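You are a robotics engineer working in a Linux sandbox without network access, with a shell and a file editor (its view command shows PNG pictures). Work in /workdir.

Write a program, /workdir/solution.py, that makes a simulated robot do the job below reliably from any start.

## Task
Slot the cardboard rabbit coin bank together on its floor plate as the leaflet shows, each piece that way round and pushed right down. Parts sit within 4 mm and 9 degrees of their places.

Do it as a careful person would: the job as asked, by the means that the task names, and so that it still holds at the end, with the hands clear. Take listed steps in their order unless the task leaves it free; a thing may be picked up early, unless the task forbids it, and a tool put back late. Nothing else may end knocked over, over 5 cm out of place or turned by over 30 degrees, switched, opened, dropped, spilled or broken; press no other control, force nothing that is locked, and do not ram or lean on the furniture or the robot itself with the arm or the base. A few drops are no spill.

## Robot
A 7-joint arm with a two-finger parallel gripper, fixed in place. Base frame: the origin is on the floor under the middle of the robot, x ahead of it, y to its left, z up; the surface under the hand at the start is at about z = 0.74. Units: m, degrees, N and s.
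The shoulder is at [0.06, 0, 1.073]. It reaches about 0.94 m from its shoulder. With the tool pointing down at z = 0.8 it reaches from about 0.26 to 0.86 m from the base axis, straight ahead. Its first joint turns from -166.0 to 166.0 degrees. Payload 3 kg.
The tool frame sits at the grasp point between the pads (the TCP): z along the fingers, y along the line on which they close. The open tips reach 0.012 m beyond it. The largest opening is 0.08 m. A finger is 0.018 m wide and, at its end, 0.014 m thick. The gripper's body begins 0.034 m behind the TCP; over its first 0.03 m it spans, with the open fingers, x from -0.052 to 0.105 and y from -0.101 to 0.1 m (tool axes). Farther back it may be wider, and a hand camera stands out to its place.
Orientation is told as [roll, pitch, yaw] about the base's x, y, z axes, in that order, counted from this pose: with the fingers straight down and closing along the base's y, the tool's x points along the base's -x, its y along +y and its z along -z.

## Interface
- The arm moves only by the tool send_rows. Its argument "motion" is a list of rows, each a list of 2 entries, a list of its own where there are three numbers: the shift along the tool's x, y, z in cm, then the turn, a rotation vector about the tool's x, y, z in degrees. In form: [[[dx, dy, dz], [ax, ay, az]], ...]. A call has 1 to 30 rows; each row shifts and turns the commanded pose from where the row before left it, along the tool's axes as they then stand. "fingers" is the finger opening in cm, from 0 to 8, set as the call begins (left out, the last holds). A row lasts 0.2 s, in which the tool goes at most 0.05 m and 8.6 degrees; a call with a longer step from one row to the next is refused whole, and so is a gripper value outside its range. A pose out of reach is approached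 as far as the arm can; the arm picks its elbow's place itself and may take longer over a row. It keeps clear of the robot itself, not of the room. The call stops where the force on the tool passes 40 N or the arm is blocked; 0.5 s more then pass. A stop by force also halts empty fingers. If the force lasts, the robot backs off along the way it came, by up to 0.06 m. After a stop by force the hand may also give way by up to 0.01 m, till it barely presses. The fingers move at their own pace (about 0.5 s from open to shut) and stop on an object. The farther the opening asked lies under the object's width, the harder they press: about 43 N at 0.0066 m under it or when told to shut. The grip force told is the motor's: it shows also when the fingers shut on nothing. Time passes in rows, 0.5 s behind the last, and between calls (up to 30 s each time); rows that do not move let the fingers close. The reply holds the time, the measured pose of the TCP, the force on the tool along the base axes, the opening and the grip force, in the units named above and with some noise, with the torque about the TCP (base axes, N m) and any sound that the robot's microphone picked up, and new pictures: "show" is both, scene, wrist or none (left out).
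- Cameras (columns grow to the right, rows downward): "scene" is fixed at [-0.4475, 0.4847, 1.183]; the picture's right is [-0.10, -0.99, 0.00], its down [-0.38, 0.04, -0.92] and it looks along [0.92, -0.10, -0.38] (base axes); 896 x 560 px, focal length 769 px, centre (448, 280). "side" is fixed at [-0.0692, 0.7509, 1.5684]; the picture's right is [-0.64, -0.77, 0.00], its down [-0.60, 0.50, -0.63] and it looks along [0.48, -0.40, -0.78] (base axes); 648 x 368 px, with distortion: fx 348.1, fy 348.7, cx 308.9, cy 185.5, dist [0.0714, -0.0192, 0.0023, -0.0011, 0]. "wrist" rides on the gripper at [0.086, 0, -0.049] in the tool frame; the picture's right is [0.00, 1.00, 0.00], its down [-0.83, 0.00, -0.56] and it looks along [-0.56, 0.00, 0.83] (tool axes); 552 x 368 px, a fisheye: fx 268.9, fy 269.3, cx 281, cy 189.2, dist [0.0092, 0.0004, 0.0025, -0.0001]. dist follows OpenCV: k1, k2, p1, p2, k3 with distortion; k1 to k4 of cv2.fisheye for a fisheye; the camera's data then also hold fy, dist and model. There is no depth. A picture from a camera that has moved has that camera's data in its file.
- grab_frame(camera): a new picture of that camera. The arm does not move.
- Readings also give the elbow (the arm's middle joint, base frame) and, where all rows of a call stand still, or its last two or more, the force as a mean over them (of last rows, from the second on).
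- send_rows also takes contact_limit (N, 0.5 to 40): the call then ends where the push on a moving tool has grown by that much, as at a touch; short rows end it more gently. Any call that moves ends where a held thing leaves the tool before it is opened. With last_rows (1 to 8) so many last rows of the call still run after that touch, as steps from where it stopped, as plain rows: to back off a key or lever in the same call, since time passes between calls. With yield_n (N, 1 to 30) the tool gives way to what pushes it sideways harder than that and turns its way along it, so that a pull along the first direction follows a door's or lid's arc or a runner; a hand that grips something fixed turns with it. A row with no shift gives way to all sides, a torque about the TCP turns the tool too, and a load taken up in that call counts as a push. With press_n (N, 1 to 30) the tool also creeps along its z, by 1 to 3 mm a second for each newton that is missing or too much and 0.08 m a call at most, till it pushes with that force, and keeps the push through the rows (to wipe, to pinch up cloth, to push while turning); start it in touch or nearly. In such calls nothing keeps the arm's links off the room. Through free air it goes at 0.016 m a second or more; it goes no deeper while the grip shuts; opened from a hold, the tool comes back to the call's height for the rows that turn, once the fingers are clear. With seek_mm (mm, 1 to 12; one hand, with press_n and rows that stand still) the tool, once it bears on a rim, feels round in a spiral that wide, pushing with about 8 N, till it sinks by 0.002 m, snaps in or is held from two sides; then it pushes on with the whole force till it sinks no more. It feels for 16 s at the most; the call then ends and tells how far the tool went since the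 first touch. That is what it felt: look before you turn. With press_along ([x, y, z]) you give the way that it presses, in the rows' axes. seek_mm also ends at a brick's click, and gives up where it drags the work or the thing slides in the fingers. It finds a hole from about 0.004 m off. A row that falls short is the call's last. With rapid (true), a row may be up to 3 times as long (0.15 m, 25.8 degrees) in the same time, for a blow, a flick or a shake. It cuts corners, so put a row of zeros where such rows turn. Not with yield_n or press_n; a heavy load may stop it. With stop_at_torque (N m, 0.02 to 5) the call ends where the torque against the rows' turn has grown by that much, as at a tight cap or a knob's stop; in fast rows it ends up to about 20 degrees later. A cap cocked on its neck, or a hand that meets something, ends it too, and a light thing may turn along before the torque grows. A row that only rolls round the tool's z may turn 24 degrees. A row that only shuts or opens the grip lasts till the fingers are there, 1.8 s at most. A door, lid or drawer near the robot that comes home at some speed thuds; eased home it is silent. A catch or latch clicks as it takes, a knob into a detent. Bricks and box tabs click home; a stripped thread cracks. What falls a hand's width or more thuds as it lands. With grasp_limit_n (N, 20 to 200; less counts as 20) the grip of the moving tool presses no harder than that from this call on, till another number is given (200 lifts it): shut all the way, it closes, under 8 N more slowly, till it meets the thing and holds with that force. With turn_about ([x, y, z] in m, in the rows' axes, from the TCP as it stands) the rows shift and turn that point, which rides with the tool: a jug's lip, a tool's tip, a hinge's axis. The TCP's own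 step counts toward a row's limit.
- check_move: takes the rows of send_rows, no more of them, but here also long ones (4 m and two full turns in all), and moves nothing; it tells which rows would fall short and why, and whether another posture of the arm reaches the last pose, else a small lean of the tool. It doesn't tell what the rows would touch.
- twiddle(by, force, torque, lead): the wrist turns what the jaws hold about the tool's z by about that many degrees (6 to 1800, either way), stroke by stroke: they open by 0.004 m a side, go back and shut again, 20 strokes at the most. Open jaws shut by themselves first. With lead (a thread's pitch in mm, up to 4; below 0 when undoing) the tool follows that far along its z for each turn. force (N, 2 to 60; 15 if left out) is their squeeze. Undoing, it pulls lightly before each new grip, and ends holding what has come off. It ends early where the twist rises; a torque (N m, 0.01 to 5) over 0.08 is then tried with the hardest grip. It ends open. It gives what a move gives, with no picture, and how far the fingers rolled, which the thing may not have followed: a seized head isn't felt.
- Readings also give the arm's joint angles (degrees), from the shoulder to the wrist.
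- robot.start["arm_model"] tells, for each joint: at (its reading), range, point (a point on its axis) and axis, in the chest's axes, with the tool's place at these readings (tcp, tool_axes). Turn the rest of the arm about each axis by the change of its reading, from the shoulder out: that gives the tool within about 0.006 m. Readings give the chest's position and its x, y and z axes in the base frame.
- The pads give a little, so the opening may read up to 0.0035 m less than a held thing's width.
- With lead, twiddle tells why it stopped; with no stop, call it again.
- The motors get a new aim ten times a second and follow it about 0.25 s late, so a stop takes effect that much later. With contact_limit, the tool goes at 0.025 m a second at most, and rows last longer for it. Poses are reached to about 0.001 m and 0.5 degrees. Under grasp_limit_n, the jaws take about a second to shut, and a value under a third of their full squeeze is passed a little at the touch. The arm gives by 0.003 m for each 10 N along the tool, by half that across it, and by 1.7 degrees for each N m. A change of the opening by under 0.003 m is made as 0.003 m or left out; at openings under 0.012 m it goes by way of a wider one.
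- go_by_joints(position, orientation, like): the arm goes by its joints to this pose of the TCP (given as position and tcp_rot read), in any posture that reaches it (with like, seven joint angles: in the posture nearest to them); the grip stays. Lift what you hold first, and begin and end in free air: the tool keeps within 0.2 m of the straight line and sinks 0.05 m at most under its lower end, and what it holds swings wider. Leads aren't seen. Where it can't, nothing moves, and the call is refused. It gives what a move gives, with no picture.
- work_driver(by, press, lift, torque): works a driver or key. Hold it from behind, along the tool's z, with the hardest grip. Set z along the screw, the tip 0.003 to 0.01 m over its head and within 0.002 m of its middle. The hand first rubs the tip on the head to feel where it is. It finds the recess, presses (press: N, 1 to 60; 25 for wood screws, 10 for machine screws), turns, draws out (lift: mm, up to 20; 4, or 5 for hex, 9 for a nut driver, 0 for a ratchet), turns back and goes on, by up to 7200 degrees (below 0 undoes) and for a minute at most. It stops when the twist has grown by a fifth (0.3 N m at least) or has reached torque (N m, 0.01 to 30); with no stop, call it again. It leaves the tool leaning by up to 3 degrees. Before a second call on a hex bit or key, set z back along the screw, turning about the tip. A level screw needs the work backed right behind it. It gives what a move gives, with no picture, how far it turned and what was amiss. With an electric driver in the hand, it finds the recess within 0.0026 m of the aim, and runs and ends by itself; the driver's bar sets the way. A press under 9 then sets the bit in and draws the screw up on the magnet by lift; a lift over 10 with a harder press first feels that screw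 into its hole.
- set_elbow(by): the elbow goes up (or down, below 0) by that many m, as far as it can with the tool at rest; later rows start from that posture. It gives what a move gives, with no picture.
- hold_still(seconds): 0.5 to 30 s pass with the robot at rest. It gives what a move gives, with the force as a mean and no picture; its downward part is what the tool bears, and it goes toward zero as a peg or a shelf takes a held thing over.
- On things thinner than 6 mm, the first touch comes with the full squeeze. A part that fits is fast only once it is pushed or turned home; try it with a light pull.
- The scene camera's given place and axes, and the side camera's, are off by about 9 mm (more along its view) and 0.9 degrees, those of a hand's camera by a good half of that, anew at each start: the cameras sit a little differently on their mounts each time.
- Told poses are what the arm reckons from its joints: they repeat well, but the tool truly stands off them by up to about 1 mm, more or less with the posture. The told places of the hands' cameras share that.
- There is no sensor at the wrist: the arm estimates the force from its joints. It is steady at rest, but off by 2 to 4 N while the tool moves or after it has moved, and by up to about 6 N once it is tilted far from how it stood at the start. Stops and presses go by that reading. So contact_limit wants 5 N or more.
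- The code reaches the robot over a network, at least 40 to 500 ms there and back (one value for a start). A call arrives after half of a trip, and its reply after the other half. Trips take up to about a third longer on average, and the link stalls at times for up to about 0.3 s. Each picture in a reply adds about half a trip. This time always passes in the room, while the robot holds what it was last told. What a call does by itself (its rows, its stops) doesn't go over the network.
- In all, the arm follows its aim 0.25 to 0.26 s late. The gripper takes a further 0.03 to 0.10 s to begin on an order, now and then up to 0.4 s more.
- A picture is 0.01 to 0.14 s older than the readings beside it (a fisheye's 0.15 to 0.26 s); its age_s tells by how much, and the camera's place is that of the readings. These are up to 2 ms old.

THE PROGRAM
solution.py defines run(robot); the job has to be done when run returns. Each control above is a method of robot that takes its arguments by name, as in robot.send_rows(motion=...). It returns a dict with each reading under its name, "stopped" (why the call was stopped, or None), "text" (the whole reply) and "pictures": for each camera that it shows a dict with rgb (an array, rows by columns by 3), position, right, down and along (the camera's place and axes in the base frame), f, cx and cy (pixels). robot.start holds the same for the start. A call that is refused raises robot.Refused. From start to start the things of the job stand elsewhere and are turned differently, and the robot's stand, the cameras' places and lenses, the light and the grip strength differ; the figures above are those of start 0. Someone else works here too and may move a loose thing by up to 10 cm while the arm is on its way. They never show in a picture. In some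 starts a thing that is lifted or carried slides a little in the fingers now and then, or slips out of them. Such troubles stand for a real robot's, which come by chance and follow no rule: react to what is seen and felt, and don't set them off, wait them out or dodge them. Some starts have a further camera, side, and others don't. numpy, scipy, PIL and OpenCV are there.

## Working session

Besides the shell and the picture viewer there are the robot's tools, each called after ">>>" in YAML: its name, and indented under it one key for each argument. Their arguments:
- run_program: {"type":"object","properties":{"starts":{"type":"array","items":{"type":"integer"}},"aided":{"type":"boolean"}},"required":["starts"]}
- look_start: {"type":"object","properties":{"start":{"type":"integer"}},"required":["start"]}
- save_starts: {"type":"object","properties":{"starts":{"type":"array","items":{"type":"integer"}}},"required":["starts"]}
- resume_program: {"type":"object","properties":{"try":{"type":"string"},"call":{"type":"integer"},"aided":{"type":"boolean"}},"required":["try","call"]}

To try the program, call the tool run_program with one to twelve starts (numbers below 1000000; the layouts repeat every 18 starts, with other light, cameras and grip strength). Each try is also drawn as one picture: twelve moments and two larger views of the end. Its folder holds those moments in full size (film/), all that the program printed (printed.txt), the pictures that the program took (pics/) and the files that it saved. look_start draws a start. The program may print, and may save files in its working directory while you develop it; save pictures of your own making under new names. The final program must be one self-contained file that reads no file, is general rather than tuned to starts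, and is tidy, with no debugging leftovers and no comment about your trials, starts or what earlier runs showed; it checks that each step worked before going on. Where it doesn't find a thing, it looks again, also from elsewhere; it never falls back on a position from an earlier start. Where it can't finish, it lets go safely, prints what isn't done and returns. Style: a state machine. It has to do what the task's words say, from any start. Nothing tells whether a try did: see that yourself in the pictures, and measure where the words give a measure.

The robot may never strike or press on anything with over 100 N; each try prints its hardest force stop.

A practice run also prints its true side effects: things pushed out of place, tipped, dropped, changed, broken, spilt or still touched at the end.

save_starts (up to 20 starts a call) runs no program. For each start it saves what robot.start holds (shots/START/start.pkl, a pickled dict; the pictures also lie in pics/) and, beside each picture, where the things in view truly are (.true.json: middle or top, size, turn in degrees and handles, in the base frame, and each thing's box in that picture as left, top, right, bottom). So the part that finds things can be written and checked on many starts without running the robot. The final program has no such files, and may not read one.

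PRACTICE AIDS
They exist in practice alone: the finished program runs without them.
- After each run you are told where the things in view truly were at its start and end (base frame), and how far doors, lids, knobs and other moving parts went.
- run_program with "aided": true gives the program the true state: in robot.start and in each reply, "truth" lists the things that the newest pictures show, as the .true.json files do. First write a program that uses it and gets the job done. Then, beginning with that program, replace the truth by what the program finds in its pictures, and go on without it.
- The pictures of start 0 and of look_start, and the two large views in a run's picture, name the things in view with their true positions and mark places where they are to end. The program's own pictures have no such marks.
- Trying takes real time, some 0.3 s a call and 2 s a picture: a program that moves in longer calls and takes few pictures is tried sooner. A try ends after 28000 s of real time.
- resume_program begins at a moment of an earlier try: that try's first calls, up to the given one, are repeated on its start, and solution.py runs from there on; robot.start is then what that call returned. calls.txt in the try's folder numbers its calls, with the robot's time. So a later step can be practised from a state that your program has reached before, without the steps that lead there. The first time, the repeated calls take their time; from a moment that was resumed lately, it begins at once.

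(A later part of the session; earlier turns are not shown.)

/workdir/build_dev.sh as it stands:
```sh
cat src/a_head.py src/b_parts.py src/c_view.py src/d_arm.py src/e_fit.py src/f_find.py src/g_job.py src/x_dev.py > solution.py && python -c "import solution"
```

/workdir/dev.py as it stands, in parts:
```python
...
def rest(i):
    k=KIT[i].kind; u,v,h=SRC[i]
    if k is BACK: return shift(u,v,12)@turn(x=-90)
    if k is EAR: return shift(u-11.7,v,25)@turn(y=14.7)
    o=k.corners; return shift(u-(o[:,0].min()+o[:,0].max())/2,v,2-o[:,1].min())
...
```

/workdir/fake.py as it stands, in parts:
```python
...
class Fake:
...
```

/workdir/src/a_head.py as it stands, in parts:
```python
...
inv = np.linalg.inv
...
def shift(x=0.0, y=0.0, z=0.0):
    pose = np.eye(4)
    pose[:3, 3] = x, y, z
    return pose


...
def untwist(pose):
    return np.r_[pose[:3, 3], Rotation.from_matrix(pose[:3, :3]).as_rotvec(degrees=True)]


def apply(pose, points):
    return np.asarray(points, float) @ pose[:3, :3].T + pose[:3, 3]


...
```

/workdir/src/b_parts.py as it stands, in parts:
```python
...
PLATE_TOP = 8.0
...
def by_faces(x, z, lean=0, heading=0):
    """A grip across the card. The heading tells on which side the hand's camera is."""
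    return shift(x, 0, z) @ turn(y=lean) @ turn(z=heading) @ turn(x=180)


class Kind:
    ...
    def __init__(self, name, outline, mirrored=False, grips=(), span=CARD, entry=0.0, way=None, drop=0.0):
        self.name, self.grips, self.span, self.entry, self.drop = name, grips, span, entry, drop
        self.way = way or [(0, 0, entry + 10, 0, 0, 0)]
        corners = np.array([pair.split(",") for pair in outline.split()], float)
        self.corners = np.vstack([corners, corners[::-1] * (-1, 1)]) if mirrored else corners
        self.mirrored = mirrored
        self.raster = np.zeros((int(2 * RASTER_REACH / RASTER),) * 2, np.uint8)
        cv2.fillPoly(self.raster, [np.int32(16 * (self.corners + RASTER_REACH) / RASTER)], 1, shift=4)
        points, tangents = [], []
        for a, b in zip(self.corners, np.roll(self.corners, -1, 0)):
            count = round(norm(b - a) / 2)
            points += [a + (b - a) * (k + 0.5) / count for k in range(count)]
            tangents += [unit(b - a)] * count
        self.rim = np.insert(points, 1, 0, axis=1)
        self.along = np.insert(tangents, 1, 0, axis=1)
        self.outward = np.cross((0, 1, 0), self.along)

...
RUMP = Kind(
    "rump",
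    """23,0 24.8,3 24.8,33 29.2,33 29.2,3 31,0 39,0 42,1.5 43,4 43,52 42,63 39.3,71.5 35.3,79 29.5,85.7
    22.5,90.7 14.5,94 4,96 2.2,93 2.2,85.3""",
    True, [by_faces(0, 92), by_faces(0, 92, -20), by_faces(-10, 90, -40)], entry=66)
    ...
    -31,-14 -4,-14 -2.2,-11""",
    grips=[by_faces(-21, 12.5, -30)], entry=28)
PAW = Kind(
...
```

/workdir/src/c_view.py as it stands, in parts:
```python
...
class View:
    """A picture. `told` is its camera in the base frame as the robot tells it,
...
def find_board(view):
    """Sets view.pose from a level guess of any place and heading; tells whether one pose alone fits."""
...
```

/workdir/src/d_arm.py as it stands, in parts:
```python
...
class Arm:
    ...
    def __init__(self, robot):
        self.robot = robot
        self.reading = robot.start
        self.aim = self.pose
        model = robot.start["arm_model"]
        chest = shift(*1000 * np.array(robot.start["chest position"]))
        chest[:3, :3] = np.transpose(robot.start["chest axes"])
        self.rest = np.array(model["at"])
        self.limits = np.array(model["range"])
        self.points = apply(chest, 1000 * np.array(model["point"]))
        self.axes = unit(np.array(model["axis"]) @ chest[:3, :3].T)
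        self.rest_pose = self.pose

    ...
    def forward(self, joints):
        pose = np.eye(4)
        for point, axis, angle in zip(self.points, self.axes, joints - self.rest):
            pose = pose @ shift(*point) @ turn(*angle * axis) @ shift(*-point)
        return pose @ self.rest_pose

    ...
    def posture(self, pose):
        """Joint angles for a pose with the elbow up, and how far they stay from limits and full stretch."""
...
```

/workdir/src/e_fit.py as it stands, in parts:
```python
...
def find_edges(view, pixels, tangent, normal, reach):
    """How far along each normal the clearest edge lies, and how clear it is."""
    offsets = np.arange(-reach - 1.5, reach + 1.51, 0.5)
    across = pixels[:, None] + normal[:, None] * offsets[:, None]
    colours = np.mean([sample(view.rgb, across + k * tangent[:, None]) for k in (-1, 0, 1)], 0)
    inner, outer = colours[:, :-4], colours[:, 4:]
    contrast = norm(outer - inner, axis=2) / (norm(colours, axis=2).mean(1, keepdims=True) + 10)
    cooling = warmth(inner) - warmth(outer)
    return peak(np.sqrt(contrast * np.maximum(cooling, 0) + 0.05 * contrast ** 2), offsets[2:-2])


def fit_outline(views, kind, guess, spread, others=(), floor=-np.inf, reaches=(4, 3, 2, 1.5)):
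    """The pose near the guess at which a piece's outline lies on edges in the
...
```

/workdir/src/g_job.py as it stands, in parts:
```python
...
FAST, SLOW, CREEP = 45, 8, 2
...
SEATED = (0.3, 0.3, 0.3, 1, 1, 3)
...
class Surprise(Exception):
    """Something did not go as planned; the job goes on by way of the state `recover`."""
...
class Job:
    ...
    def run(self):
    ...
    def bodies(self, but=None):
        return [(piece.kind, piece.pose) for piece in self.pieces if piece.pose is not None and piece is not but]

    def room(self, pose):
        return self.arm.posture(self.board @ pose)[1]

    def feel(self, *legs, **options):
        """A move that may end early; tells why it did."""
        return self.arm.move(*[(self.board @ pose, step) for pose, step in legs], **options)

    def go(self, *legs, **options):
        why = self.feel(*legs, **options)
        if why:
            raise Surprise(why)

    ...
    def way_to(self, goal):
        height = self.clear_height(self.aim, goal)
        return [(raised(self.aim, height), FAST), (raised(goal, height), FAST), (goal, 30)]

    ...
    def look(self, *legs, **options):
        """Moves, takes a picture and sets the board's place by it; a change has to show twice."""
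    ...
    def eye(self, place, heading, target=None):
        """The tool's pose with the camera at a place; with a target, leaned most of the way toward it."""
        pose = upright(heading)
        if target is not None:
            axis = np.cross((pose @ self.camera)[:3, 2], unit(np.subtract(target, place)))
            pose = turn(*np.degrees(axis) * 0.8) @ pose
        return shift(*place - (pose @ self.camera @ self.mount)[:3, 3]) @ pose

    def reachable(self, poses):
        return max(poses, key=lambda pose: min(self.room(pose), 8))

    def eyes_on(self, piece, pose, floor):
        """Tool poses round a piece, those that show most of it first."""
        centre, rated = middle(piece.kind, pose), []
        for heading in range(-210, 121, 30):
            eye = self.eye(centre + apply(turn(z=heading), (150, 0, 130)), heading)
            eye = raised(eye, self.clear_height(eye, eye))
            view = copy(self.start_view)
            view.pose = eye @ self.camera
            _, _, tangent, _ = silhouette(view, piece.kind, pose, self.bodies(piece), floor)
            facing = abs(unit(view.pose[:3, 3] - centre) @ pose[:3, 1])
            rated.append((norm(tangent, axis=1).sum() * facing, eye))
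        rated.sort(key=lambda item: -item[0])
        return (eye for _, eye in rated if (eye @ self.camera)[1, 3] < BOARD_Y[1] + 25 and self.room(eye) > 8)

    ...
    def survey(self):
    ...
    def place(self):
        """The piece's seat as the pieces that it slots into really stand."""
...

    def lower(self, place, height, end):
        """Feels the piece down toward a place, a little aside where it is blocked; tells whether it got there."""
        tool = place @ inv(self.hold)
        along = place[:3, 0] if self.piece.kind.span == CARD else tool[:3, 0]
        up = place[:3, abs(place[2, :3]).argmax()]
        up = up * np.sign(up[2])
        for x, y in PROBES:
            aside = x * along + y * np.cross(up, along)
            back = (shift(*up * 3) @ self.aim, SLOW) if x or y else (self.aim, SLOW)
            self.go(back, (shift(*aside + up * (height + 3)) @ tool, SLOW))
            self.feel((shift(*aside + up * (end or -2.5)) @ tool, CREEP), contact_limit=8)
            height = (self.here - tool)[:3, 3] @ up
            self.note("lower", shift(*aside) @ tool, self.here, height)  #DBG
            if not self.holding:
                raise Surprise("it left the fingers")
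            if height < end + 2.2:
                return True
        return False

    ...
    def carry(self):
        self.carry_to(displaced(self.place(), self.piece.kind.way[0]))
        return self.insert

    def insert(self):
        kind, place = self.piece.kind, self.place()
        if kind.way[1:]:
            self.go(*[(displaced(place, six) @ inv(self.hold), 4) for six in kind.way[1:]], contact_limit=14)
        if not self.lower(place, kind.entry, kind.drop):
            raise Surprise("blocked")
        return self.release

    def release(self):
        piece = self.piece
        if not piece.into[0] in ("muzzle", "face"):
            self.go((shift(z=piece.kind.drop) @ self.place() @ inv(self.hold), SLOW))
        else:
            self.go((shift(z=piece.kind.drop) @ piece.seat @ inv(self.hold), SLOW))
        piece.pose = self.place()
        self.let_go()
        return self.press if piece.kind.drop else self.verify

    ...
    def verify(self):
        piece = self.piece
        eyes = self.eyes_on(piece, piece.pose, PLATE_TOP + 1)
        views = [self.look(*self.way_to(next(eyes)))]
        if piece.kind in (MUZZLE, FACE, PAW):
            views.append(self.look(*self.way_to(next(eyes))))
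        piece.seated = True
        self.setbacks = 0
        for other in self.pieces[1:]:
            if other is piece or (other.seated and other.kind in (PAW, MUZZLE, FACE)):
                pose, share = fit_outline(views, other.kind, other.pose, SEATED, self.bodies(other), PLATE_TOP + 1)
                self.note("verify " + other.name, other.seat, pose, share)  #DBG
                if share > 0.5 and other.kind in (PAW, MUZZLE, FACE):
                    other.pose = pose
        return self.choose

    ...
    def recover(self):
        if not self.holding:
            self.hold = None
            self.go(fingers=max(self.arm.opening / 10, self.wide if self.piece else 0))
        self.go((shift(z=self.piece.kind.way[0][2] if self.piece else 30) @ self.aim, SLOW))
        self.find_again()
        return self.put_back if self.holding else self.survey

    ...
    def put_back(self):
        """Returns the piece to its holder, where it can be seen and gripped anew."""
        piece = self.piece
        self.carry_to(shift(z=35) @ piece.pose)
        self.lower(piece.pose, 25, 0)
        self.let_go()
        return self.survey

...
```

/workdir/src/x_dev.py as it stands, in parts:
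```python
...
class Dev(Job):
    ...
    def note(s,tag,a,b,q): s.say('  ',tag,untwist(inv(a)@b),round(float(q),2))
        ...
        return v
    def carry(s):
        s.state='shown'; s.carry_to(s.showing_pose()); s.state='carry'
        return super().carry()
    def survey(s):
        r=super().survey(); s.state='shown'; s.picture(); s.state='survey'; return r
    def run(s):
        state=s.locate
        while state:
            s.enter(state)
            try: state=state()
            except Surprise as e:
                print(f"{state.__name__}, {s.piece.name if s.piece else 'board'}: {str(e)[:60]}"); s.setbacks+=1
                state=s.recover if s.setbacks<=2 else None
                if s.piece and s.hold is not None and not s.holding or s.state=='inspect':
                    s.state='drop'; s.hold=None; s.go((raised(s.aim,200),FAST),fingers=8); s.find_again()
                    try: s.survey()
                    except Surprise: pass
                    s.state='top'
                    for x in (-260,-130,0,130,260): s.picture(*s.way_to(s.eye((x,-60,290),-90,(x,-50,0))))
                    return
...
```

```bash
cd /workdir && python - <<'EOF'
def sub(f,*pairs):
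    s=open(f).read()
    for a,b in pairs:
        assert s.count(a)==1,(f,a,s.count(a)); s=s.replace(a,b)
    open(f,'w').write(s)
open('ed.py','w').write('''def sub(f,*pairs):
    f='/workdir/src/'+f; s=open(f).read()
    for a,b in pairs:
        assert s.count(a)==1,(f,a,s.count(a)); s=s.replace(a,b)
    open(f,'w').write(s)
def between(f,a,b,new):
    f='/workdir/src/'+f; s=open(f).read(); assert s.count(a)==1,(f,a,s.count(a)); i=s.index(a); j=s.index(b,i) if b else len(s)
    open(f,'w').write(s[:i]+new+s[j:])
''')
from ed import *
sub('b_parts.py',("by_faces(-21, 12.5, -30)","by_faces(-18.5, 14, -25)"),("(0, 0, entry + 10, 0, 0, 0)","(0, 0, entry + 14, 0, 0, 0)"))
sub('d_arm.py',("""                self.aim = self.pose
                return why
        return None""","""                self.aim = self.pose
                return why
        if show != "none":
            self.aim = self.pose
        return None"""))
sub('e_fit.py',("for k in (-1, 0, 1)], 0)","for k in range(-2, 3)], 0)"))
sub('g_job.py',
("(150, 0, 130)), heading)","(150, 0, 130)), heading, centre)"),
("self.go(fingers=max(self.arm.opening / 10, self.wide if self.piece else 0))","self.go(fingers=self.wide if self.piece else 8)"),
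("""            back = (shift(*up * 3) @ self.aim, SLOW) if x or y else (self.aim, SLOW)
            self.go(back, (shift(*aside + up * (height + 3)) @ tool, SLOW))
            self.feel((shift(*aside + up * (end or -2.5)) @ tool, CREEP), contact_limit=8)
""","""            if x or y:
                self.go((shift(*up * 3) @ self.aim, SLOW), (shift(*aside + up * (height + 3)) @ tool, SLOW))
            self.feel((shift(*aside + up * (end or -2.5)) @ tool, CREEP), contact_limit=8)
"""),
("            if height < end + 2.2:\n                return True\n        return False","            if height < enough:\n                return height\n        raise Surprise(\"blocked\")"),
("    def lower(self, place, height, end):","    def lower(self, place, enough, end=0):"),
("""        if not self.lower(place, kind.entry, kind.drop):
            raise Surprise("blocked")
""","""        self.felt = self.lower(place, np.clip(kind.entry - 2, 2.2, 11), kind.drop)
"""),
("self.lower(piece.pose, 25, 0)","self.lower(piece.pose, 11)"),
("""        if not piece.into[0] in ("muzzle", "face"):
            self.go((shift(z=piece.kind.drop) @ self.place() @ inv(self.hold), SLOW))
        else:
            self.go((shift(z=piece.kind.drop) @ piece.seat @ inv(self.hold), SLOW))
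""","""        place = piece.seat if piece.into[0] in ("muzzle", "face") else self.place()
        self.go((shift(z=max(piece.kind.drop, self.felt)) @ place @ inv(self.hold), SLOW))
"""),
("""        piece.seated = True
        self.setbacks = 0
""","""        piece.seated = True
        self.setbacks = 0
        for dz in (0, 4.5):  #DBG
            self.note("high %s" % dz, piece.seat, *fit_outline(views, piece.kind, shift(z=dz) @ piece.pose, SEATED, self.bodies(piece), PLATE_TOP + 1))  #DBG
"""),
)
between('x_dev.py',"    def carry(s):","    def run(s):","""    def survey(s):
        if s.piece is None:
            s.state='extra'
            for side,heading in((1,180),(-1,0)):
                ys=(70,40,10,-20,-50)
                sets=[[((120*side,y,250),heading) for y in ys],[((400*side,y,240),-180-heading if heading else -180) for y in (0,-40,-80,-120)],
                      [((240*side,y,300),-90,(240*side,y+10,0)) for y in (-60,-100,-140)],[((240*side,y,230),-90,(240*side,40,50)) for y in (-130,-160,-190)],
                      [((240*side,y,200),-90,(240*side,-110,20)) for y in (-290,-260,-230)]]
                sets[1]=[((400*side,y,240),0 if side>0 else -180) for y in (0,-40,-80,-120,-160)]
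                for o in sets:
                    e=s.reachable([s.eye(*x) for x in o])
                    if s.room(e)>3: s.look(*s.way_to(e))
            s.state='survey'
        return super().survey()
""")
EOF
sh build_dev.sh && python fake.py 0 5 11 17
```

```text
0 t 614 pics 103 drawn 0 {}
5 t 614 pics 107 drawn 0 {}
11 t 634 pics 107 drawn 0 {}
17 t 611 pics 106 drawn 0 {('', 'extra'): (5, [69, 44, 0, 71, 0, 64, 114]), ('near flank', 'grasp'): (6, [57, 70, 5, 48, 41, 58, -98]), ('rump', 'grasp'): (-90, [21, 50, 0, 76, 0, 54, -114])}
```

```bash
cd /workdir && cat > /tmp/t.py <<'EOF'
import sys; sys.argv=['x']; sys.path.insert(0,'/workdir')
exec(open('/workdir/fake.py').read())
r=Fake(17); a=r.arm
v=S.View(r.start['pictures']['wrist']); v.pose=S.shift(z=-747)@v.told; S.find_board(v); B=v.told@S.inv(v.pose); print(S.untwist(B), S.apply(S.inv(B),a.points[1]))
for g in S.RUMP.grips:
    for z in (0,25,60):
        P=B@S.shift(z=z)@S.rest(S.RUMP,3)@g; q,room=a.posture(P); print(z,P[:3,3],q,round(room),S.untwist(S.inv(P)@a.forward(q)))
EOF
python /tmp/t.py
```

```text
[554.8 483.3 753.9   0.9  -0.2 -45.2] [  -6.1 -686.7  329.8]
0 [839.6 307.6 848.3] [  21.4   48.3    0.    79.     0.4   52.1 -113.5] -90 [-39.9  93.2  -2.   -0.1   0.    0. ]
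25 [839.3 307.3 873.3] [  21.4   92.6    0.1   -5.5    0.4   91.7 -113.3] -90 [-21.2  49.7  -0.6   0.4   0.2   0. ]
60 [839.  306.8 908.3] [  21.4   97.4    0.1  -19.     0.3   98.8 -113.3] -90 [-30.1  71.2   1.5   1.8   0.8   0.1]
0 [839.6 307.6 848.3] [  26.1   74.6   -2.9   33.9  -17.3   64.5 -102.6] -90 [-1.2  4.1 -0.8  0.5  0.1 -0. ]
25 [839.3 307.3 873.3] [  26.1   71.8   -2.8   35.3  -17.3   65.8 -103.1] -90 [-1.1  3.7 -0.6  0.5  0.1 -0. ]
60 [839.  306.8 908.3] [  26.2   69.    -2.7   35.4  -17.1   68.4 -103.9] -90 [-1.1  3.4 -0.4  0.4  0.1 -0. ]
0 [832.6 314.7 846.3] [ 31.   70.1  -5.2  46.1 -39.9  58.4 -84.8] 4 [-0.   0.7 -0.2  0.1 -0.  -0. ]
25 [832.3 314.4 871.3] [ 31.1  66.9  -5.   48.2 -39.8  59.1 -85.5] 6 [-0.   0.6 -0.2  0.1 -0.  -0. ]
60 [832.  314.  906.3] [ 31.2  63.3  -4.8  50.  -39.5  60.7 -86.9] 8 [-0.   0.5 -0.1  0.1 -0.  -0. ]
```

>>> run_program:
  starts: [8,13,20,23,25,28,29,32,35,37,42,45]
  aided: true

```text
start 8: the simulator could not run this start; take another

start 13: the program did not end by itself; ended at 432 s after 150 calls; force stops 0; side effects: none; picture: runs/011_start13/film.png
truly, at the start (base frame, m): rabbit flank middle [0.376, 0.632, 0.789], turned -45.0 degrees; rabbit flank middle [0.274, 0.735, 0.789], turned -45.0 degrees; rabbit chest middle [0.634, 0.374, 0.804], turned -45.0 degrees; rabbit rump middle [0.733, 0.275, 0.797], turned -45.0 degrees; hind foot middle [0.221, 0.448, 0.763], turned -45.0 degrees; hind foot middle [0.15, 0.519, 0.763], turned -45.0 degrees; rabbit tail middle [0.277, 0.505, 0.771], turned -45.0 degrees; front paw middle [0.447, 0.222, 0.768], turned -45.0 degrees; front paw middle [0.511, 0.158, 0.768], turned -45.0 degrees; rabbit carrot middle [0.185,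 0.597, 0.763], turned -45.0 degrees; rabbit muzzle middle [0.323, 0.572, 0.788], turned -45.0 degrees; rabbit face middle [0.235, 0.66, 0.783], turned -45.0 degrees; whisker piece middle [0.595, 0.187, 0.765], turned -45.0 degrees; rabbit ear middle [0.578, 0.318, 0.793], turned -45.0 degrees; rabbit ear middle [0.638, 0.258, 0.793], turned -45.0 degrees; slotted rabbit back middle [0.507, 0.275, 0.759], turned -45.0 degrees
truly, at the end (base frame, m): rabbit flank middle [0.471, 0.463, 0.788], turned -45.0 degrees; rabbit flank middle [0.433, 0.425, 0.788], turned -45.0 degrees; rabbit chest middle [0.421, 0.475, 0.81], turned -135.0 degrees; rabbit rump middle [0.475, 0.421, 0.803], turned -135.0 degrees; hind foot middle [0.447, 0.522, 0.769], turned -44.0 degrees; hind foot middle [0.373, 0.449, 0.769], turned -45.0 degrees; rabbit tail middle [0.486, 0.41, 0.83], turned -45.0 degrees; front paw middle [0.437, 0.512, 0.802], turned -45.0 degrees; front paw middle [0.384, 0.46, 0.802], turned -45.0 degrees; rabbit carrot middle [0.186, 0.596, 0.763], turned -45.0 degrees; rabbit muzzle middle [0.323, 0.572, 0.788], turned -45.0 degrees; rabbit face middle [0.235, 0.66, 0.783], turned -45.0 degrees; whisker piece middle [0.596, 0.186, 0.765], turned -45.0 degrees; rabbit ear middle [0.578, 0.317, 0.793], turned -45.0 degrees; rabbit ear middle [0.638, 0.257, 0.793], turned -45.0 degrees; slotted rabbit back middle [0.448, 0.448, 0.823], turned 135.0 degrees
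inspect, carrot: not where it was

start 20: the program did not end by itself; ended at 296 s after 106 calls; force stops 1, the hardest at 40 N; side effects: none; picture: runs/011_start20/film.png
truly, at the start (base frame, m): rabbit flank middle [0.412, 0.597, 0.789], turned -45.0 degrees; rabbit flank middle [0.309, 0.699, 0.789], turned -45.0 degrees; rabbit chest middle [0.67, 0.339, 0.804], turned -45.0 degrees; rabbit rump middle [0.769, 0.24, 0.797], turned -45.0 degrees; hind foot middle [0.256, 0.413, 0.763], turned -45.0 degrees; hind foot middle [0.185, 0.484, 0.763], turned -45.0 degrees; rabbit tail middle [0.313, 0.469, 0.771], turned -45.0 degrees; front paw middle [0.482, 0.187, 0.768], turned -45.0 degrees; front paw middle [0.546, 0.123, 0.768], turned -45.0 degrees; rabbit carrot middle [0.221, 0.561, 0.763], turned -45.0 degrees; rabbit muzzle middle [0.358, 0.537, 0.788], turned -45.0 degrees; rabbit face middle [0.27, 0.625, 0.783], turned -45.0 degrees; whisker piece middle [0.631, 0.151, 0.765], turned -45.0 degrees; rabbit ear middle [0.613, 0.282, 0.793], turned -45.0 degrees; rabbit ear middle [0.673, 0.222, 0.793], turned -45.0 degrees; slotted rabbit back middle [0.542, 0.24, 0.759], turned -45.0 degrees
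truly, at the end (base frame, m): rabbit flank middle [0.505, 0.427, 0.788], turned -44.0 degrees; rabbit flank middle [0.467, 0.389, 0.788], turned -44.0 degrees; rabbit chest middle [0.455, 0.439, 0.81], turned -135.0 degrees; rabbit rump middle [0.509, 0.385, 0.803], turned -135.0 degrees; hind foot middle [0.481, 0.487, 0.769], turned -47.0 degrees; hind foot middle [0.184, 0.483, 0.763], turned -45.0 degrees; rabbit tail middle [0.52, 0.374, 0.83], turned -45.0 degrees; front paw middle [0.482, 0.186, 0.768], turned -45.0 degrees; front paw middle [0.546, 0.123, 0.768], turned -45.0 degrees; rabbit carrot middle [0.22, 0.561, 0.763], turned -45.0 degrees; rabbit muzzle middle [0.358, 0.536, 0.788], turned -45.0 degrees; rabbit face middle [0.269, 0.625, 0.783], turned -45.0 degrees; whisker piece middle [0.63, 0.151, 0.765], turned -45.0 degrees; rabbit ear middle [0.612, 0.282, 0.793], turned -45.0 degrees; rabbit ear middle [0.673, 0.222, 0.793], turned -45.0 degrees; slotted rabbit back middle [0.482, 0.412, 0.823], turned 135.0 degrees
grasp, near foot: stopped in row 1: the force on the tool passed its limit at

start 23: the program ran to its end; ended at 692 s after 241 calls; force stops 1, the hardest at 40 N; side effects: none; picture: runs/011_start23/film.png
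truly, at the start (base frame, m): rabbit flank middle [0.412, 0.738, 0.789], turned -45.0 degrees; rabbit flank middle [0.309, 0.841, 0.789], turned -45.0 degrees; rabbit chest middle [0.67, 0.48, 0.804], turned -45.0 degrees; rabbit rump middle [0.769, 0.381, 0.797], turned -45.0 degrees; hind foot middle [0.256, 0.554, 0.763], turned -45.0 degrees; hind foot middle [0.185, 0.625, 0.763], turned -45.0 degrees; rabbit tail middle [0.313, 0.611, 0.771], turned -45.0 degrees; front paw middle [0.482, 0.328, 0.768], turned -45.0 degrees; front paw middle [0.546, 0.264, 0.768], turned -45.0 degrees; rabbit carrot middle [0.221, 0.703, 0.763], turned -45.0 degrees; rabbit muzzle middle [0.358, 0.678, 0.788], turned -45.0 degrees; rabbit face middle [0.27, 0.767, 0.783], turned -45.0 degrees; whisker piece middle [0.631, 0.293, 0.765], turned -45.0 degrees; rabbit ear middle [0.613, 0.424, 0.793], turned -45.0 degrees; rabbit ear middle [0.673, 0.364, 0.793], turned -45.0 degrees; slotted rabbit back middle [0.542, 0.381, 0.759], turned -45.0 degrees
truly, at the end (base frame, m): rabbit flank middle [0.501, 0.564, 0.788], turned -45.0 degrees; rabbit flank middle [0.463, 0.526, 0.788], turned -45.0 degrees; rabbit chest middle [0.451, 0.576, 0.81], turned -135.0 degrees; rabbit rump middle [0.505, 0.522, 0.803], turned -135.0 degrees; hind foot middle [0.477, 0.623, 0.769], turned -46.0 degrees; hind foot middle [0.403, 0.55, 0.769], turned -44.0 degrees; rabbit tail middle [0.516, 0.51, 0.83], turned -45.0 degrees; front paw middle [0.467, 0.613, 0.802], turned -45.0 degrees; front paw middle [0.414, 0.561, 0.802], turned -45.0 degrees; rabbit carrot middle [0.433, 0.592, 0.812], turned 45.0 degrees; rabbit muzzle middle [0.437, 0.59, 0.849], turned -45.0 degrees; rabbit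 face middle [0.44, 0.587, 0.87], turned -134.0 degrees; whisker piece middle [0.422, 0.605, 0.853], turned -135.0 degrees; rabbit ear middle [0.454, 0.594, 0.915], turned -44.0 degrees; rabbit ear middle [0.432, 0.571, 0.915], turned -45.0 degrees; slotted rabbit back middle [0.478, 0.549, 0.823], turned 135.0 degrees
push_back, board: stopped in row 14: the force on the tool passed its limit at
push_back, board: out of reach
recover, board: out of reach
E [ 1.3  4.7 -3.8 -0.5  0.4  0.2] drawn 41.6 probes 1

start 25: the program ran to its end; ended at 145 s after 48 calls; force stops 0; side effects: none; picture: runs/011_start25/film.png
truly, at the start (base frame, m): rabbit flank middle [0.447, 0.632, 0.789], turned -45.0 degrees; rabbit flank middle [0.344, 0.735, 0.789], turned -45.0 degrees; rabbit chest middle [0.705, 0.374, 0.804], turned -45.0 degrees; rabbit rump middle [0.804, 0.275, 0.797], turned -45.0 degrees; hind foot middle [0.291, 0.448, 0.763], turned -45.0 degrees; hind foot middle [0.221, 0.519, 0.763], turned -45.0 degrees; rabbit tail middle [0.348, 0.505, 0.771], turned -45.0 degrees; front paw middle [0.518, 0.222, 0.768], turned -45.0 degrees; front paw middle [0.581, 0.158, 0.768], turned -45.0 degrees; rabbit carrot middle [0.256, 0.597, 0.763], turned -45.0 degrees; rabbit muzzle middle [0.394, 0.572, 0.788], turned -45.0 degrees; rabbit face middle [0.305, 0.66, 0.783], turned -45.0 degrees; whisker piece middle [0.666, 0.187, 0.765], turned -45.0 degrees; rabbit ear middle [0.648, 0.318, 0.793], turned -45.0 degrees; rabbit ear middle [0.708, 0.257, 0.793], turned -45.0 degrees; slotted rabbit back middle [0.578, 0.275, 0.759], turned -45.0 degrees
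truly, at the end (base frame, m): rabbit flank middle [0.541, 0.463, 0.788], turned -45.0 degrees; rabbit flank middle [0.404, 0.586, 0.785], turned -45.0 degrees; rabbit chest middle [0.705, 0.374, 0.804], turned -45.0 degrees; rabbit rump middle [0.804, 0.275, 0.797], turned -45.0 degrees; hind foot middle [0.291, 0.448, 0.763], turned -45.0 degrees; hind foot middle [0.221, 0.519, 0.763], turned -45.0 degrees; rabbit tail middle [0.348, 0.505, 0.771], turned -45.0 degrees; front paw middle [0.518, 0.222, 0.768], turned -45.0 degrees; front paw middle [0.581, 0.158, 0.768], turned -45.0 degrees; rabbit carrot middle [0.256, 0.597, 0.763], turned -45.0 degrees; rabbit muzzle middle [0.393, 0.571, 0.788], turned -45.0 degrees; rabbit face middle [0.305, 0.66, 0.783], turned -45.0 degrees; whisker piece middle [0.666, 0.187, 0.765], turned -45.0 degrees; rabbit ear middle [0.648, 0.318, 0.793], turned -45.0 degrees; rabbit ear middle [0.708, 0.258, 0.793], turned -45.0 degrees; slotted rabbit back middle [0.578, 0.275, 0.759], turned -45.0 degrees
carry, near flank: stopped in row 12: the held thing left the tool; the command
E [-2.   4.9  0.1 -0.4 -0.3  0.1] drawn 0.0 probes 0

start 28: the program ran to its end; ended at 476 s after 151 calls; force stops 0; side effects: none; picture: runs/011_start28/film.png
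truly, at the start (base frame, m): rabbit flank middle [0.376, 0.632, 0.789], turned -45.0 degrees; rabbit flank middle [0.274, 0.735, 0.789], turned -45.0 degrees; rabbit chest middle [0.634, 0.374, 0.804], turned -45.0 degrees; rabbit rump middle [0.733, 0.275, 0.797], turned -45.0 degrees; hind foot middle [0.221, 0.448, 0.763], turned -45.0 degrees; hind foot middle [0.15, 0.519, 0.763], turned -45.0 degrees; rabbit tail middle [0.277, 0.505, 0.771], turned -45.0 degrees; front paw middle [0.447, 0.222, 0.768], turned -45.0 degrees; front paw middle [0.511, 0.158, 0.768], turned -45.0 degrees; rabbit carrot middle [0.185, 0.597, 0.763], turned -45.0 degrees; rabbit muzzle middle [0.323, 0.572, 0.788], turned -45.0 degrees; rabbit face middle [0.235, 0.66, 0.783], turned -45.0 degrees; whisker piece middle [0.595, 0.187, 0.765], turned -45.0 degrees; rabbit ear middle [0.578, 0.318, 0.793], turned -45.0 degrees; rabbit ear middle [0.638, 0.257, 0.793], turned -45.0 degrees; slotted rabbit back middle [0.507, 0.275, 0.759], turned -45.0 degrees
truly, at the end (base frame, m): rabbit flank middle [0.471, 0.463, 0.788], turned -45.0 degrees; rabbit flank middle [0.432, 0.425, 0.788], turned -45.0 degrees; rabbit chest middle [0.42, 0.475, 0.81], turned -136.0 degrees; rabbit rump middle [0.474, 0.421, 0.803], turned -136.0 degrees; hind foot middle [0.446, 0.523, 0.769], turned -46.0 degrees; hind foot middle [0.372, 0.45, 0.769], turned -46.0 degrees; rabbit tail middle [0.485, 0.409, 0.829], turned -46.0 degrees; front paw middle [0.436, 0.512, 0.802], turned -46.0 degrees; front paw middle [0.383, 0.46, 0.802], turned -45.0 degrees; rabbit carrot middle [0.185, 0.597, 0.763], turned -45.0 degrees; rabbit muzzle middle [0.323, 0.572, 0.788], turned -45.0 degrees;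 rabbit face middle [0.235, 0.66, 0.783], turned -45.0 degrees; whisker piece middle [0.595, 0.187, 0.765], turned -45.0 degrees; rabbit ear middle [0.578, 0.318, 0.793], turned -45.0 degrees; rabbit ear middle [0.638, 0.258, 0.793], turned -45.0 degrees; slotted rabbit back middle [0.447, 0.448, 0.823], turned 135.0 degrees
inspect, carrot: not where it was
E [ 1.6 -3.9 13.9  0.  -0.1 -0.1] drawn 0.0 probes 0

start 29: the program crashed; ended at 540 s after 184 calls; force stops 0; side effects: none; picture: runs/011_start29/film.png
truly, at the start (base frame, m): rabbit flank middle [0.412, 0.738, 0.789], turned -45.0 degrees; rabbit flank middle [0.309, 0.841, 0.789], turned -45.0 degrees; rabbit chest middle [0.67, 0.48, 0.804], turned -45.0 degrees; rabbit rump middle [0.769, 0.381, 0.797], turned -45.0 degrees; hind foot middle [0.256, 0.554, 0.763], turned -45.0 degrees; hind foot middle [0.185, 0.625, 0.763], turned -45.0 degrees; rabbit tail middle [0.313, 0.611, 0.771], turned -45.0 degrees; front paw middle [0.482, 0.328, 0.768], turned -45.0 degrees; front paw middle [0.546, 0.264, 0.768], turned -45.0 degrees; rabbit carrot middle [0.221, 0.703, 0.763], turned -45.0 degrees; rabbit muzzle middle [0.358, 0.678, 0.788], turned -45.0 degrees; rabbit face middle [0.27, 0.767, 0.783], turned -45.0 degrees; whisker piece middle [0.631, 0.293, 0.765], turned -45.0 degrees; rabbit ear middle [0.613, 0.424, 0.793], turned -45.0 degrees; rabbit ear middle [0.673, 0.364, 0.793], turned -45.0 degrees; slotted rabbit back middle [0.542, 0.381, 0.759], turned -45.0 degrees
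truly, at the end (base frame, m): rabbit flank middle [0.477, 0.54, 0.788], turned -45.0 degrees; rabbit flank middle [0.439, 0.502, 0.788], turned -45.0 degrees; rabbit chest middle [0.427, 0.552, 0.81], turned -135.0 degrees; rabbit rump middle [0.481, 0.498, 0.803], turned -135.0 degrees; hind foot middle [0.452, 0.599, 0.769], turned -44.0 degrees; hind foot middle [0.379, 0.526, 0.769], turned -45.0 degrees; rabbit tail middle [0.492, 0.487, 0.83], turned -45.0 degrees; front paw middle [0.442, 0.589, 0.802], turned -45.0 degrees; front paw middle [0.39, 0.537, 0.802], turned -45.0 degrees; rabbit carrot middle [0.409, 0.569, 0.812], turned 45.0 degrees; rabbit muzzle middle [0.412, 0.566, 0.849], turned -45.0 degrees; rabbit face middle [0.416, 0.563, 0.87], turned -136.0 degrees; whisker piece middle [0.604, 0.265, 0.765], turned -45.0 degrees; rabbit ear middle [0.585, 0.396, 0.793], turned -45.0 degrees; rabbit ear middle [0.645, 0.336, 0.793], turned -45.0 degrees; slotted rabbit back middle [0.454, 0.525, 0.823], turned 136.0 degrees
carry, face: stopped in row 23: the held thing left the tool; the command
E [-1.6  9.9  5.6  0.   0.5 -0.1] drawn 41.4 probes 1
Traceback (most recent call last):
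  File "solution.py", line 1082, in run
    try: state=state()
               ~~~~~^^
  File "solution.py", line 952, in carry
    self.carry_to(displaced(self.place(), self.piece.kind.way[0]))
    ~~~~~~~~~~~~~^^^^^^^^^^^^^^^^^^^^^^^^^^^^^^^^^^^^^^^^^^^^^^^^^
  File "solution.py", line 922, in carry_to
    self.look((lifted, SLOW), (raised(lifted, clear), FAST), (raised(goal, clear), FAST), (goal, 25))
    ~~~~~~~~~^^^^^^^^^^^^^^^^^^^^^^^^^^^^^^^^^^^^^^^^^^^^^^^^^^^^^^^^^^^^^^^^^^^^^^^^^^^^^^^^^^^^^^^^
  File "solution.py", line 750, in look
    view = self.picture(*legs, **options)
  File "solution.py", line 1059, in picture
    v=super().picture(*a,**o); R=s.arm.reading
  File "solution.py", line 743, in picture
    self.go(*legs, show="wrist", **options)
    ~~~~~~~^^^^^^^^^^^^^^^^^^^^^^^^^^^^^^^^
  File "solution.py", line 722, in go
    raise Surprise(why)
<run_path>.Surprise: stopped in row 23: the held thing left the tool; the commanded pose is now the measured one

During handling of the above exception, another exception occurred:

Traceback (most recent call last):
  File "solution.py", line 1102, in run
    try: x.run()
         ~~~~~^^
  File "solution.py", line 1091, in run
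    for x in (-260,-130,0,130,260): s.picture(*s.way_to(s.eye((x,-60,290),-90,(x,-50,0))))
                                    ~~~~~~~~~^^^^^^^^^^^^^^^^^^^^^^^^^^^^^^^^^^^^^^^^^^^^^
  File "solution.py", line 1059, in picture
    v=super().picture(*a,**o); R=s.arm.reading
  File "solution.py", line 743, in picture
    self.go(*legs, show="wrist", **options)
    ~~~~~~~^^^^^^^^^^^^^^^^^^^^^^^^^^^^^^^^
  File "solution.py", line 722, in go
    raise Surprise(why)
<run_path>.Surprise: out of reach

start 32: the program ran to its end; ended at 598 s after 211 calls; force stops 0; side effects: none; picture: runs/011_start32/film.png
truly, at the start (base frame, m): rabbit flank middle [0.447, 0.632, 0.789], turned -45.0 degrees; rabbit flank middle [0.344, 0.735, 0.789], turned -45.0 degrees; rabbit chest middle [0.705, 0.374, 0.804], turned -45.0 degrees; rabbit rump middle [0.804, 0.275, 0.797], turned -45.0 degrees; hind foot middle [0.291, 0.448, 0.763], turned -45.0 degrees; hind foot middle [0.221, 0.519, 0.763], turned -45.0 degrees; rabbit tail middle [0.348, 0.505, 0.771], turned -45.0 degrees; front paw middle [0.518, 0.222, 0.768], turned -45.0 degrees; front paw middle [0.581, 0.158, 0.768], turned -45.0 degrees; rabbit carrot middle [0.256, 0.597, 0.763], turned -45.0 degrees; rabbit muzzle middle [0.394, 0.572, 0.788], turned -45.0 degrees; rabbit face middle [0.305, 0.66, 0.783], turned -45.0 degrees; whisker piece middle [0.666, 0.187, 0.765], turned -45.0 degrees; rabbit ear middle [0.648, 0.318, 0.793], turned -45.0 degrees; rabbit ear middle [0.708, 0.258, 0.793], turned -45.0 degrees; slotted rabbit back middle [0.578, 0.275, 0.759], turned -45.0 degrees
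truly, at the end (base frame, m): rabbit flank middle [0.541, 0.463, 0.788], turned -45.0 degrees; rabbit flank middle [0.503, 0.425, 0.788], turned -45.0 degrees; rabbit chest middle [0.491, 0.475, 0.81], turned -135.0 degrees; rabbit rump middle [0.544, 0.421, 0.803], turned -136.0 degrees; hind foot middle [0.517, 0.522, 0.769], turned -45.0 degrees; hind foot middle [0.443, 0.45, 0.769], turned -46.0 degrees; rabbit tail middle [0.556, 0.409, 0.829], turned -46.0 degrees; front paw middle [0.506, 0.512, 0.802], turned -45.0 degrees; front paw middle [0.454, 0.46, 0.802], turned -45.0 degrees; rabbit carrot middle [0.472, 0.492, 0.812], turned 45.0 degrees; rabbit muzzle middle [0.478, 0.49, 0.85], turned -49.0 degrees; rabbit face middle [0.481, 0.486, 0.871], turned -134.0 degrees; whisker piece middle [0.464, 0.506, 0.854], turned -139.0 degrees; rabbit ear middle [0.495, 0.493, 0.916], turned -44.0 degrees; rabbit ear middle [0.472, 0.47, 0.915], turned -45.0 degrees; slotted rabbit back middle [0.518, 0.448, 0.823], turned 134.0 degrees
E [-3.3 -3.8 -1.8 -0.4  0.5 -0.5] drawn 0.0 probes 0

start 35: the program ran to its end; ended at 800 s after 263 calls; force stops 2, the hardest at 40 N; side effects: none; picture: runs/011_start35/film.png
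truly, at the start (base frame, m): rabbit flank middle [0.482, 0.667, 0.789], turned -45.0 degrees; rabbit flank middle [0.38, 0.77, 0.789], turned -45.0 degrees; rabbit chest middle [0.74, 0.409, 0.804], turned -45.0 degrees; rabbit rump middle [0.839, 0.31, 0.797], turned -45.0 degrees; hind foot middle [0.327, 0.484, 0.763], turned -45.0 degrees; hind foot middle [0.256, 0.554, 0.763], turned -45.0 degrees; rabbit tail middle [0.383, 0.54, 0.771], turned -45.0 degrees; front paw middle [0.553, 0.257, 0.768], turned -45.0 degrees; front paw middle [0.617, 0.194, 0.768], turned -45.0 degrees; rabbit carrot middle [0.291, 0.632, 0.763], turned -45.0 degrees; rabbit muzzle middle [0.429, 0.608, 0.788], turned -45.0 degrees; rabbit face middle [0.341, 0.696, 0.783], turned -45.0 degrees; whisker piece middle [0.701, 0.222, 0.765], turned -45.0 degrees; rabbit ear middle [0.684, 0.353, 0.793], turned -45.0 degrees; rabbit ear middle [0.744, 0.293, 0.793], turned -45.0 degrees; slotted rabbit back middle [0.613, 0.31, 0.759], turned -45.0 degrees
truly, at the end (base frame, m): rabbit flank middle [0.615, 0.536, 0.788], turned -45.0 degrees; rabbit flank middle [0.577, 0.498, 0.788], turned -45.0 degrees; rabbit chest middle [0.565, 0.548, 0.81], turned -135.0 degrees; rabbit rump middle [0.619, 0.494, 0.803], turned -135.0 degrees; hind foot middle [0.591, 0.596, 0.769], turned -45.0 degrees; hind foot middle [0.518, 0.522, 0.769], turned -45.0 degrees; rabbit tail middle [0.63, 0.483, 0.829], turned -45.0 degrees; front paw middle [0.58, 0.585, 0.802], turned -45.0 degrees; front paw middle [0.528, 0.533, 0.802], turned -45.0 degrees; rabbit carrot middle [0.546, 0.565, 0.812], turned 45.0 degrees; rabbit muzzle middle [0.551, 0.563, 0.849], turned -45.0 degrees; rabbit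 face middle [0.554, 0.559, 0.87], turned -134.0 degrees; whisker piece middle [0.536, 0.577, 0.853], turned -137.0 degrees; rabbit ear middle [0.568, 0.567, 0.915], turned -44.0 degrees; rabbit ear middle [0.546, 0.544, 0.915], turned -45.0 degrees; slotted rabbit back middle [0.592, 0.521, 0.823], turned 135.0 degrees
push_back, board: stopped in row 10: the force on the tool passed its limit at
push_back, board: stopped in row 14: the force on the tool passed its limit at
E [ 4.3  2.  -0.1  0.3  0.2 -0.1] drawn 2.7 probes 0

start 37: the program ran to its end; ended at 617 s after 214 calls; force stops 0; side effects: none; picture: runs/011_start37/film.png
truly, at the start (base frame, m): rabbit flank middle [0.412, 0.667, 0.789], turned -45.0 degrees; rabbit flank middle [0.309, 0.77, 0.789], turned -45.0 degrees; rabbit chest middle [0.67, 0.409, 0.804], turned -45.0 degrees; rabbit rump middle [0.769, 0.31, 0.797], turned -45.0 degrees; hind foot middle [0.256, 0.484, 0.763], turned -45.0 degrees; hind foot middle [0.185, 0.554, 0.763], turned -45.0 degrees; rabbit tail middle [0.313, 0.54, 0.771], turned -45.0 degrees; front paw middle [0.482, 0.257, 0.768], turned -45.0 degrees; front paw middle [0.546, 0.194, 0.768], turned -45.0 degrees; rabbit carrot middle [0.221, 0.632, 0.763], turned -45.0 degrees; rabbit muzzle middle [0.358, 0.608, 0.788], turned -45.0 degrees; rabbit face middle [0.27, 0.696, 0.783], turned -45.0 degrees; whisker piece middle [0.631, 0.222, 0.765], turned -45.0 degrees; rabbit ear middle [0.613, 0.353, 0.793], turned -45.0 degrees; rabbit ear middle [0.673, 0.293, 0.793], turned -45.0 degrees; slotted rabbit back middle [0.542, 0.31, 0.759], turned -45.0 degrees
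truly, at the end (base frame, m): rabbit flank middle [0.506, 0.498, 0.788], turned -45.0 degrees; rabbit flank middle [0.468, 0.46, 0.788], turned -45.0 degrees; rabbit chest middle [0.456, 0.51, 0.81], turned -135.0 degrees; rabbit rump middle [0.51, 0.456, 0.803], turned -135.0 degrees; hind foot middle [0.482, 0.558, 0.769], turned -45.0 degrees; hind foot middle [0.408, 0.485, 0.769], turned -45.0 degrees; rabbit tail middle [0.521, 0.445, 0.829], turned -45.0 degrees; front paw middle [0.472, 0.547, 0.802], turned -45.0 degrees; front paw middle [0.419, 0.495, 0.802], turned -45.0 degrees; rabbit carrot middle [0.438, 0.527, 0.812], turned 45.0 degrees; rabbit muzzle middle [0.443, 0.525, 0.849], turned -48.0 degrees; rabbit face middle [0.446, 0.521, 0.87], turned -134.0 degrees; whisker piece middle [0.429, 0.541, 0.854], turned -139.0 degrees; rabbit ear middle [0.46, 0.529, 0.916], turned -42.0 degrees; rabbit ear middle [0.438, 0.505, 0.915], turned -45.0 degrees; slotted rabbit back middle [0.483, 0.483, 0.823], turned 135.0 degrees
E [ 4.4  4.7  3.6 -0.4 -0.1  0.1] drawn 0.0 probes 0

start 42: the program ran to its end; ended at 229 s after 92 calls; force stops 0; side effects: bank chest is still touched; picture: runs/011_start42/film.png
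truly, at the start (base frame, m): rabbit flank middle [0.447, 0.632, 0.789], turned -45.0 degrees; rabbit flank middle [0.344, 0.735, 0.789], turned -45.0 degrees; rabbit chest middle [0.705, 0.374, 0.804], turned -45.0 degrees; rabbit rump middle [0.804, 0.275, 0.797], turned -45.0 degrees; hind foot middle [0.291, 0.448, 0.763], turned -45.0 degrees; hind foot middle [0.221, 0.519, 0.763], turned -45.0 degrees; rabbit tail middle [0.348, 0.505, 0.771], turned -45.0 degrees; front paw middle [0.518, 0.222, 0.768], turned -45.0 degrees; front paw middle [0.581, 0.158, 0.768], turned -45.0 degrees; rabbit carrot middle [0.256, 0.597, 0.763], turned -45.0 degrees; rabbit muzzle middle [0.394, 0.572, 0.788], turned -45.0 degrees; rabbit face middle [0.305, 0.66, 0.783], turned -45.0 degrees; whisker piece middle [0.666, 0.187, 0.765], turned -45.0 degrees; rabbit ear middle [0.648, 0.318, 0.793], turned -45.0 degrees; rabbit ear middle [0.708, 0.257, 0.793], turned -45.0 degrees; slotted rabbit back middle [0.578, 0.275, 0.759], turned -45.0 degrees
truly, at the end (base frame, m): rabbit flank middle [0.54, 0.463, 0.788], turned -45.0 degrees; rabbit flank middle [0.502, 0.425, 0.788], turned -45.0 degrees; rabbit chest middle [0.7, 0.37, 0.802], turned -45.0 degrees; rabbit rump middle [0.804, 0.275, 0.797], turned -45.0 degrees; hind foot middle [0.291, 0.448, 0.763], turned -45.0 degrees; hind foot middle [0.221, 0.519, 0.763], turned -45.0 degrees; rabbit tail middle [0.348, 0.505, 0.771], turned -45.0 degrees; front paw middle [0.518, 0.222, 0.768], turned -45.0 degrees; front paw middle [0.581, 0.158, 0.768], turned -45.0 degrees; rabbit carrot middle [0.256, 0.597, 0.763], turned -45.0 degrees; rabbit muzzle middle [0.394, 0.572, 0.788], turned -45.0 degrees; rabbit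 face middle [0.305, 0.66, 0.783], turned -45.0 degrees; whisker piece middle [0.666, 0.187, 0.765], turned -45.0 degrees; rabbit ear middle [0.648, 0.318, 0.793], turned -45.0 degrees; rabbit ear middle [0.708, 0.258, 0.793], turned -45.0 degrees; slotted rabbit back middle [0.578, 0.275, 0.759], turned -45.0 degrees
insert, chest: blocked
put_back, chest: blocked
put_back, chest: blocked
E [-0.8  7.4  0.4  0.2  0.6  0.2] drawn 0.0 probes 18

start 45: the program ran to its end; ended at 664 s after 211 calls; force stops 0; side effects: none; picture: runs/011_start45/film.png
truly, at the start (base frame, m): rabbit flank middle [0.447, 0.632, 0.789], turned -45.0 degrees; rabbit flank middle [0.344, 0.735, 0.789], turned -45.0 degrees; rabbit chest middle [0.705, 0.374, 0.804], turned -45.0 degrees; rabbit rump middle [0.804, 0.275, 0.797], turned -45.0 degrees; hind foot middle [0.291, 0.448, 0.763], turned -45.0 degrees; hind foot middle [0.221, 0.519, 0.763], turned -45.0 degrees; rabbit tail middle [0.348, 0.505, 0.771], turned -45.0 degrees; front paw middle [0.518, 0.222, 0.768], turned -45.0 degrees; front paw middle [0.581, 0.158, 0.768], turned -45.0 degrees; rabbit carrot middle [0.256, 0.597, 0.763], turned -45.0 degrees; rabbit muzzle middle [0.394, 0.572, 0.788], turned -45.0 degrees; rabbit face middle [0.305, 0.66, 0.783], turned -45.0 degrees; whisker piece middle [0.666, 0.187, 0.765], turned -45.0 degrees; rabbit ear middle [0.648, 0.318, 0.793], turned -45.0 degrees; rabbit ear middle [0.708, 0.257, 0.793], turned -45.0 degrees; slotted rabbit back middle [0.578, 0.275, 0.759], turned -45.0 degrees
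truly, at the end (base frame, m): rabbit flank middle [0.541, 0.463, 0.788], turned -45.0 degrees; rabbit flank middle [0.503, 0.425, 0.788], turned -45.0 degrees; rabbit chest middle [0.491, 0.475, 0.81], turned -135.0 degrees; rabbit rump middle [0.545, 0.422, 0.803], turned -135.0 degrees; hind foot middle [0.517, 0.522, 0.769], turned -45.0 degrees; hind foot middle [0.443, 0.449, 0.769], turned -45.0 degrees; rabbit tail middle [0.556, 0.41, 0.829], turned -45.0 degrees; front paw middle [0.507, 0.512, 0.802], turned -45.0 degrees; front paw middle [0.454, 0.46, 0.802], turned -45.0 degrees; rabbit carrot middle [0.473, 0.492, 0.812], turned 45.0 degrees; rabbit muzzle middle [0.478, 0.49, 0.849], turned -48.0 degrees; rabbit face middle [0.481, 0.486, 0.87], turned -133.0 degrees; whisker piece middle [0.464, 0.505, 0.854], turned -137.0 degrees; rabbit ear middle [0.495, 0.494, 0.916], turned -41.0 degrees; rabbit ear middle [0.473, 0.47, 0.915], turned -44.0 degrees; slotted rabbit back middle [0.518, 0.448, 0.823], turned 135.0 degrees
E [-3.9  0.  -1.7  0.2  0.1  0.2] drawn 0.0 probes 0
```

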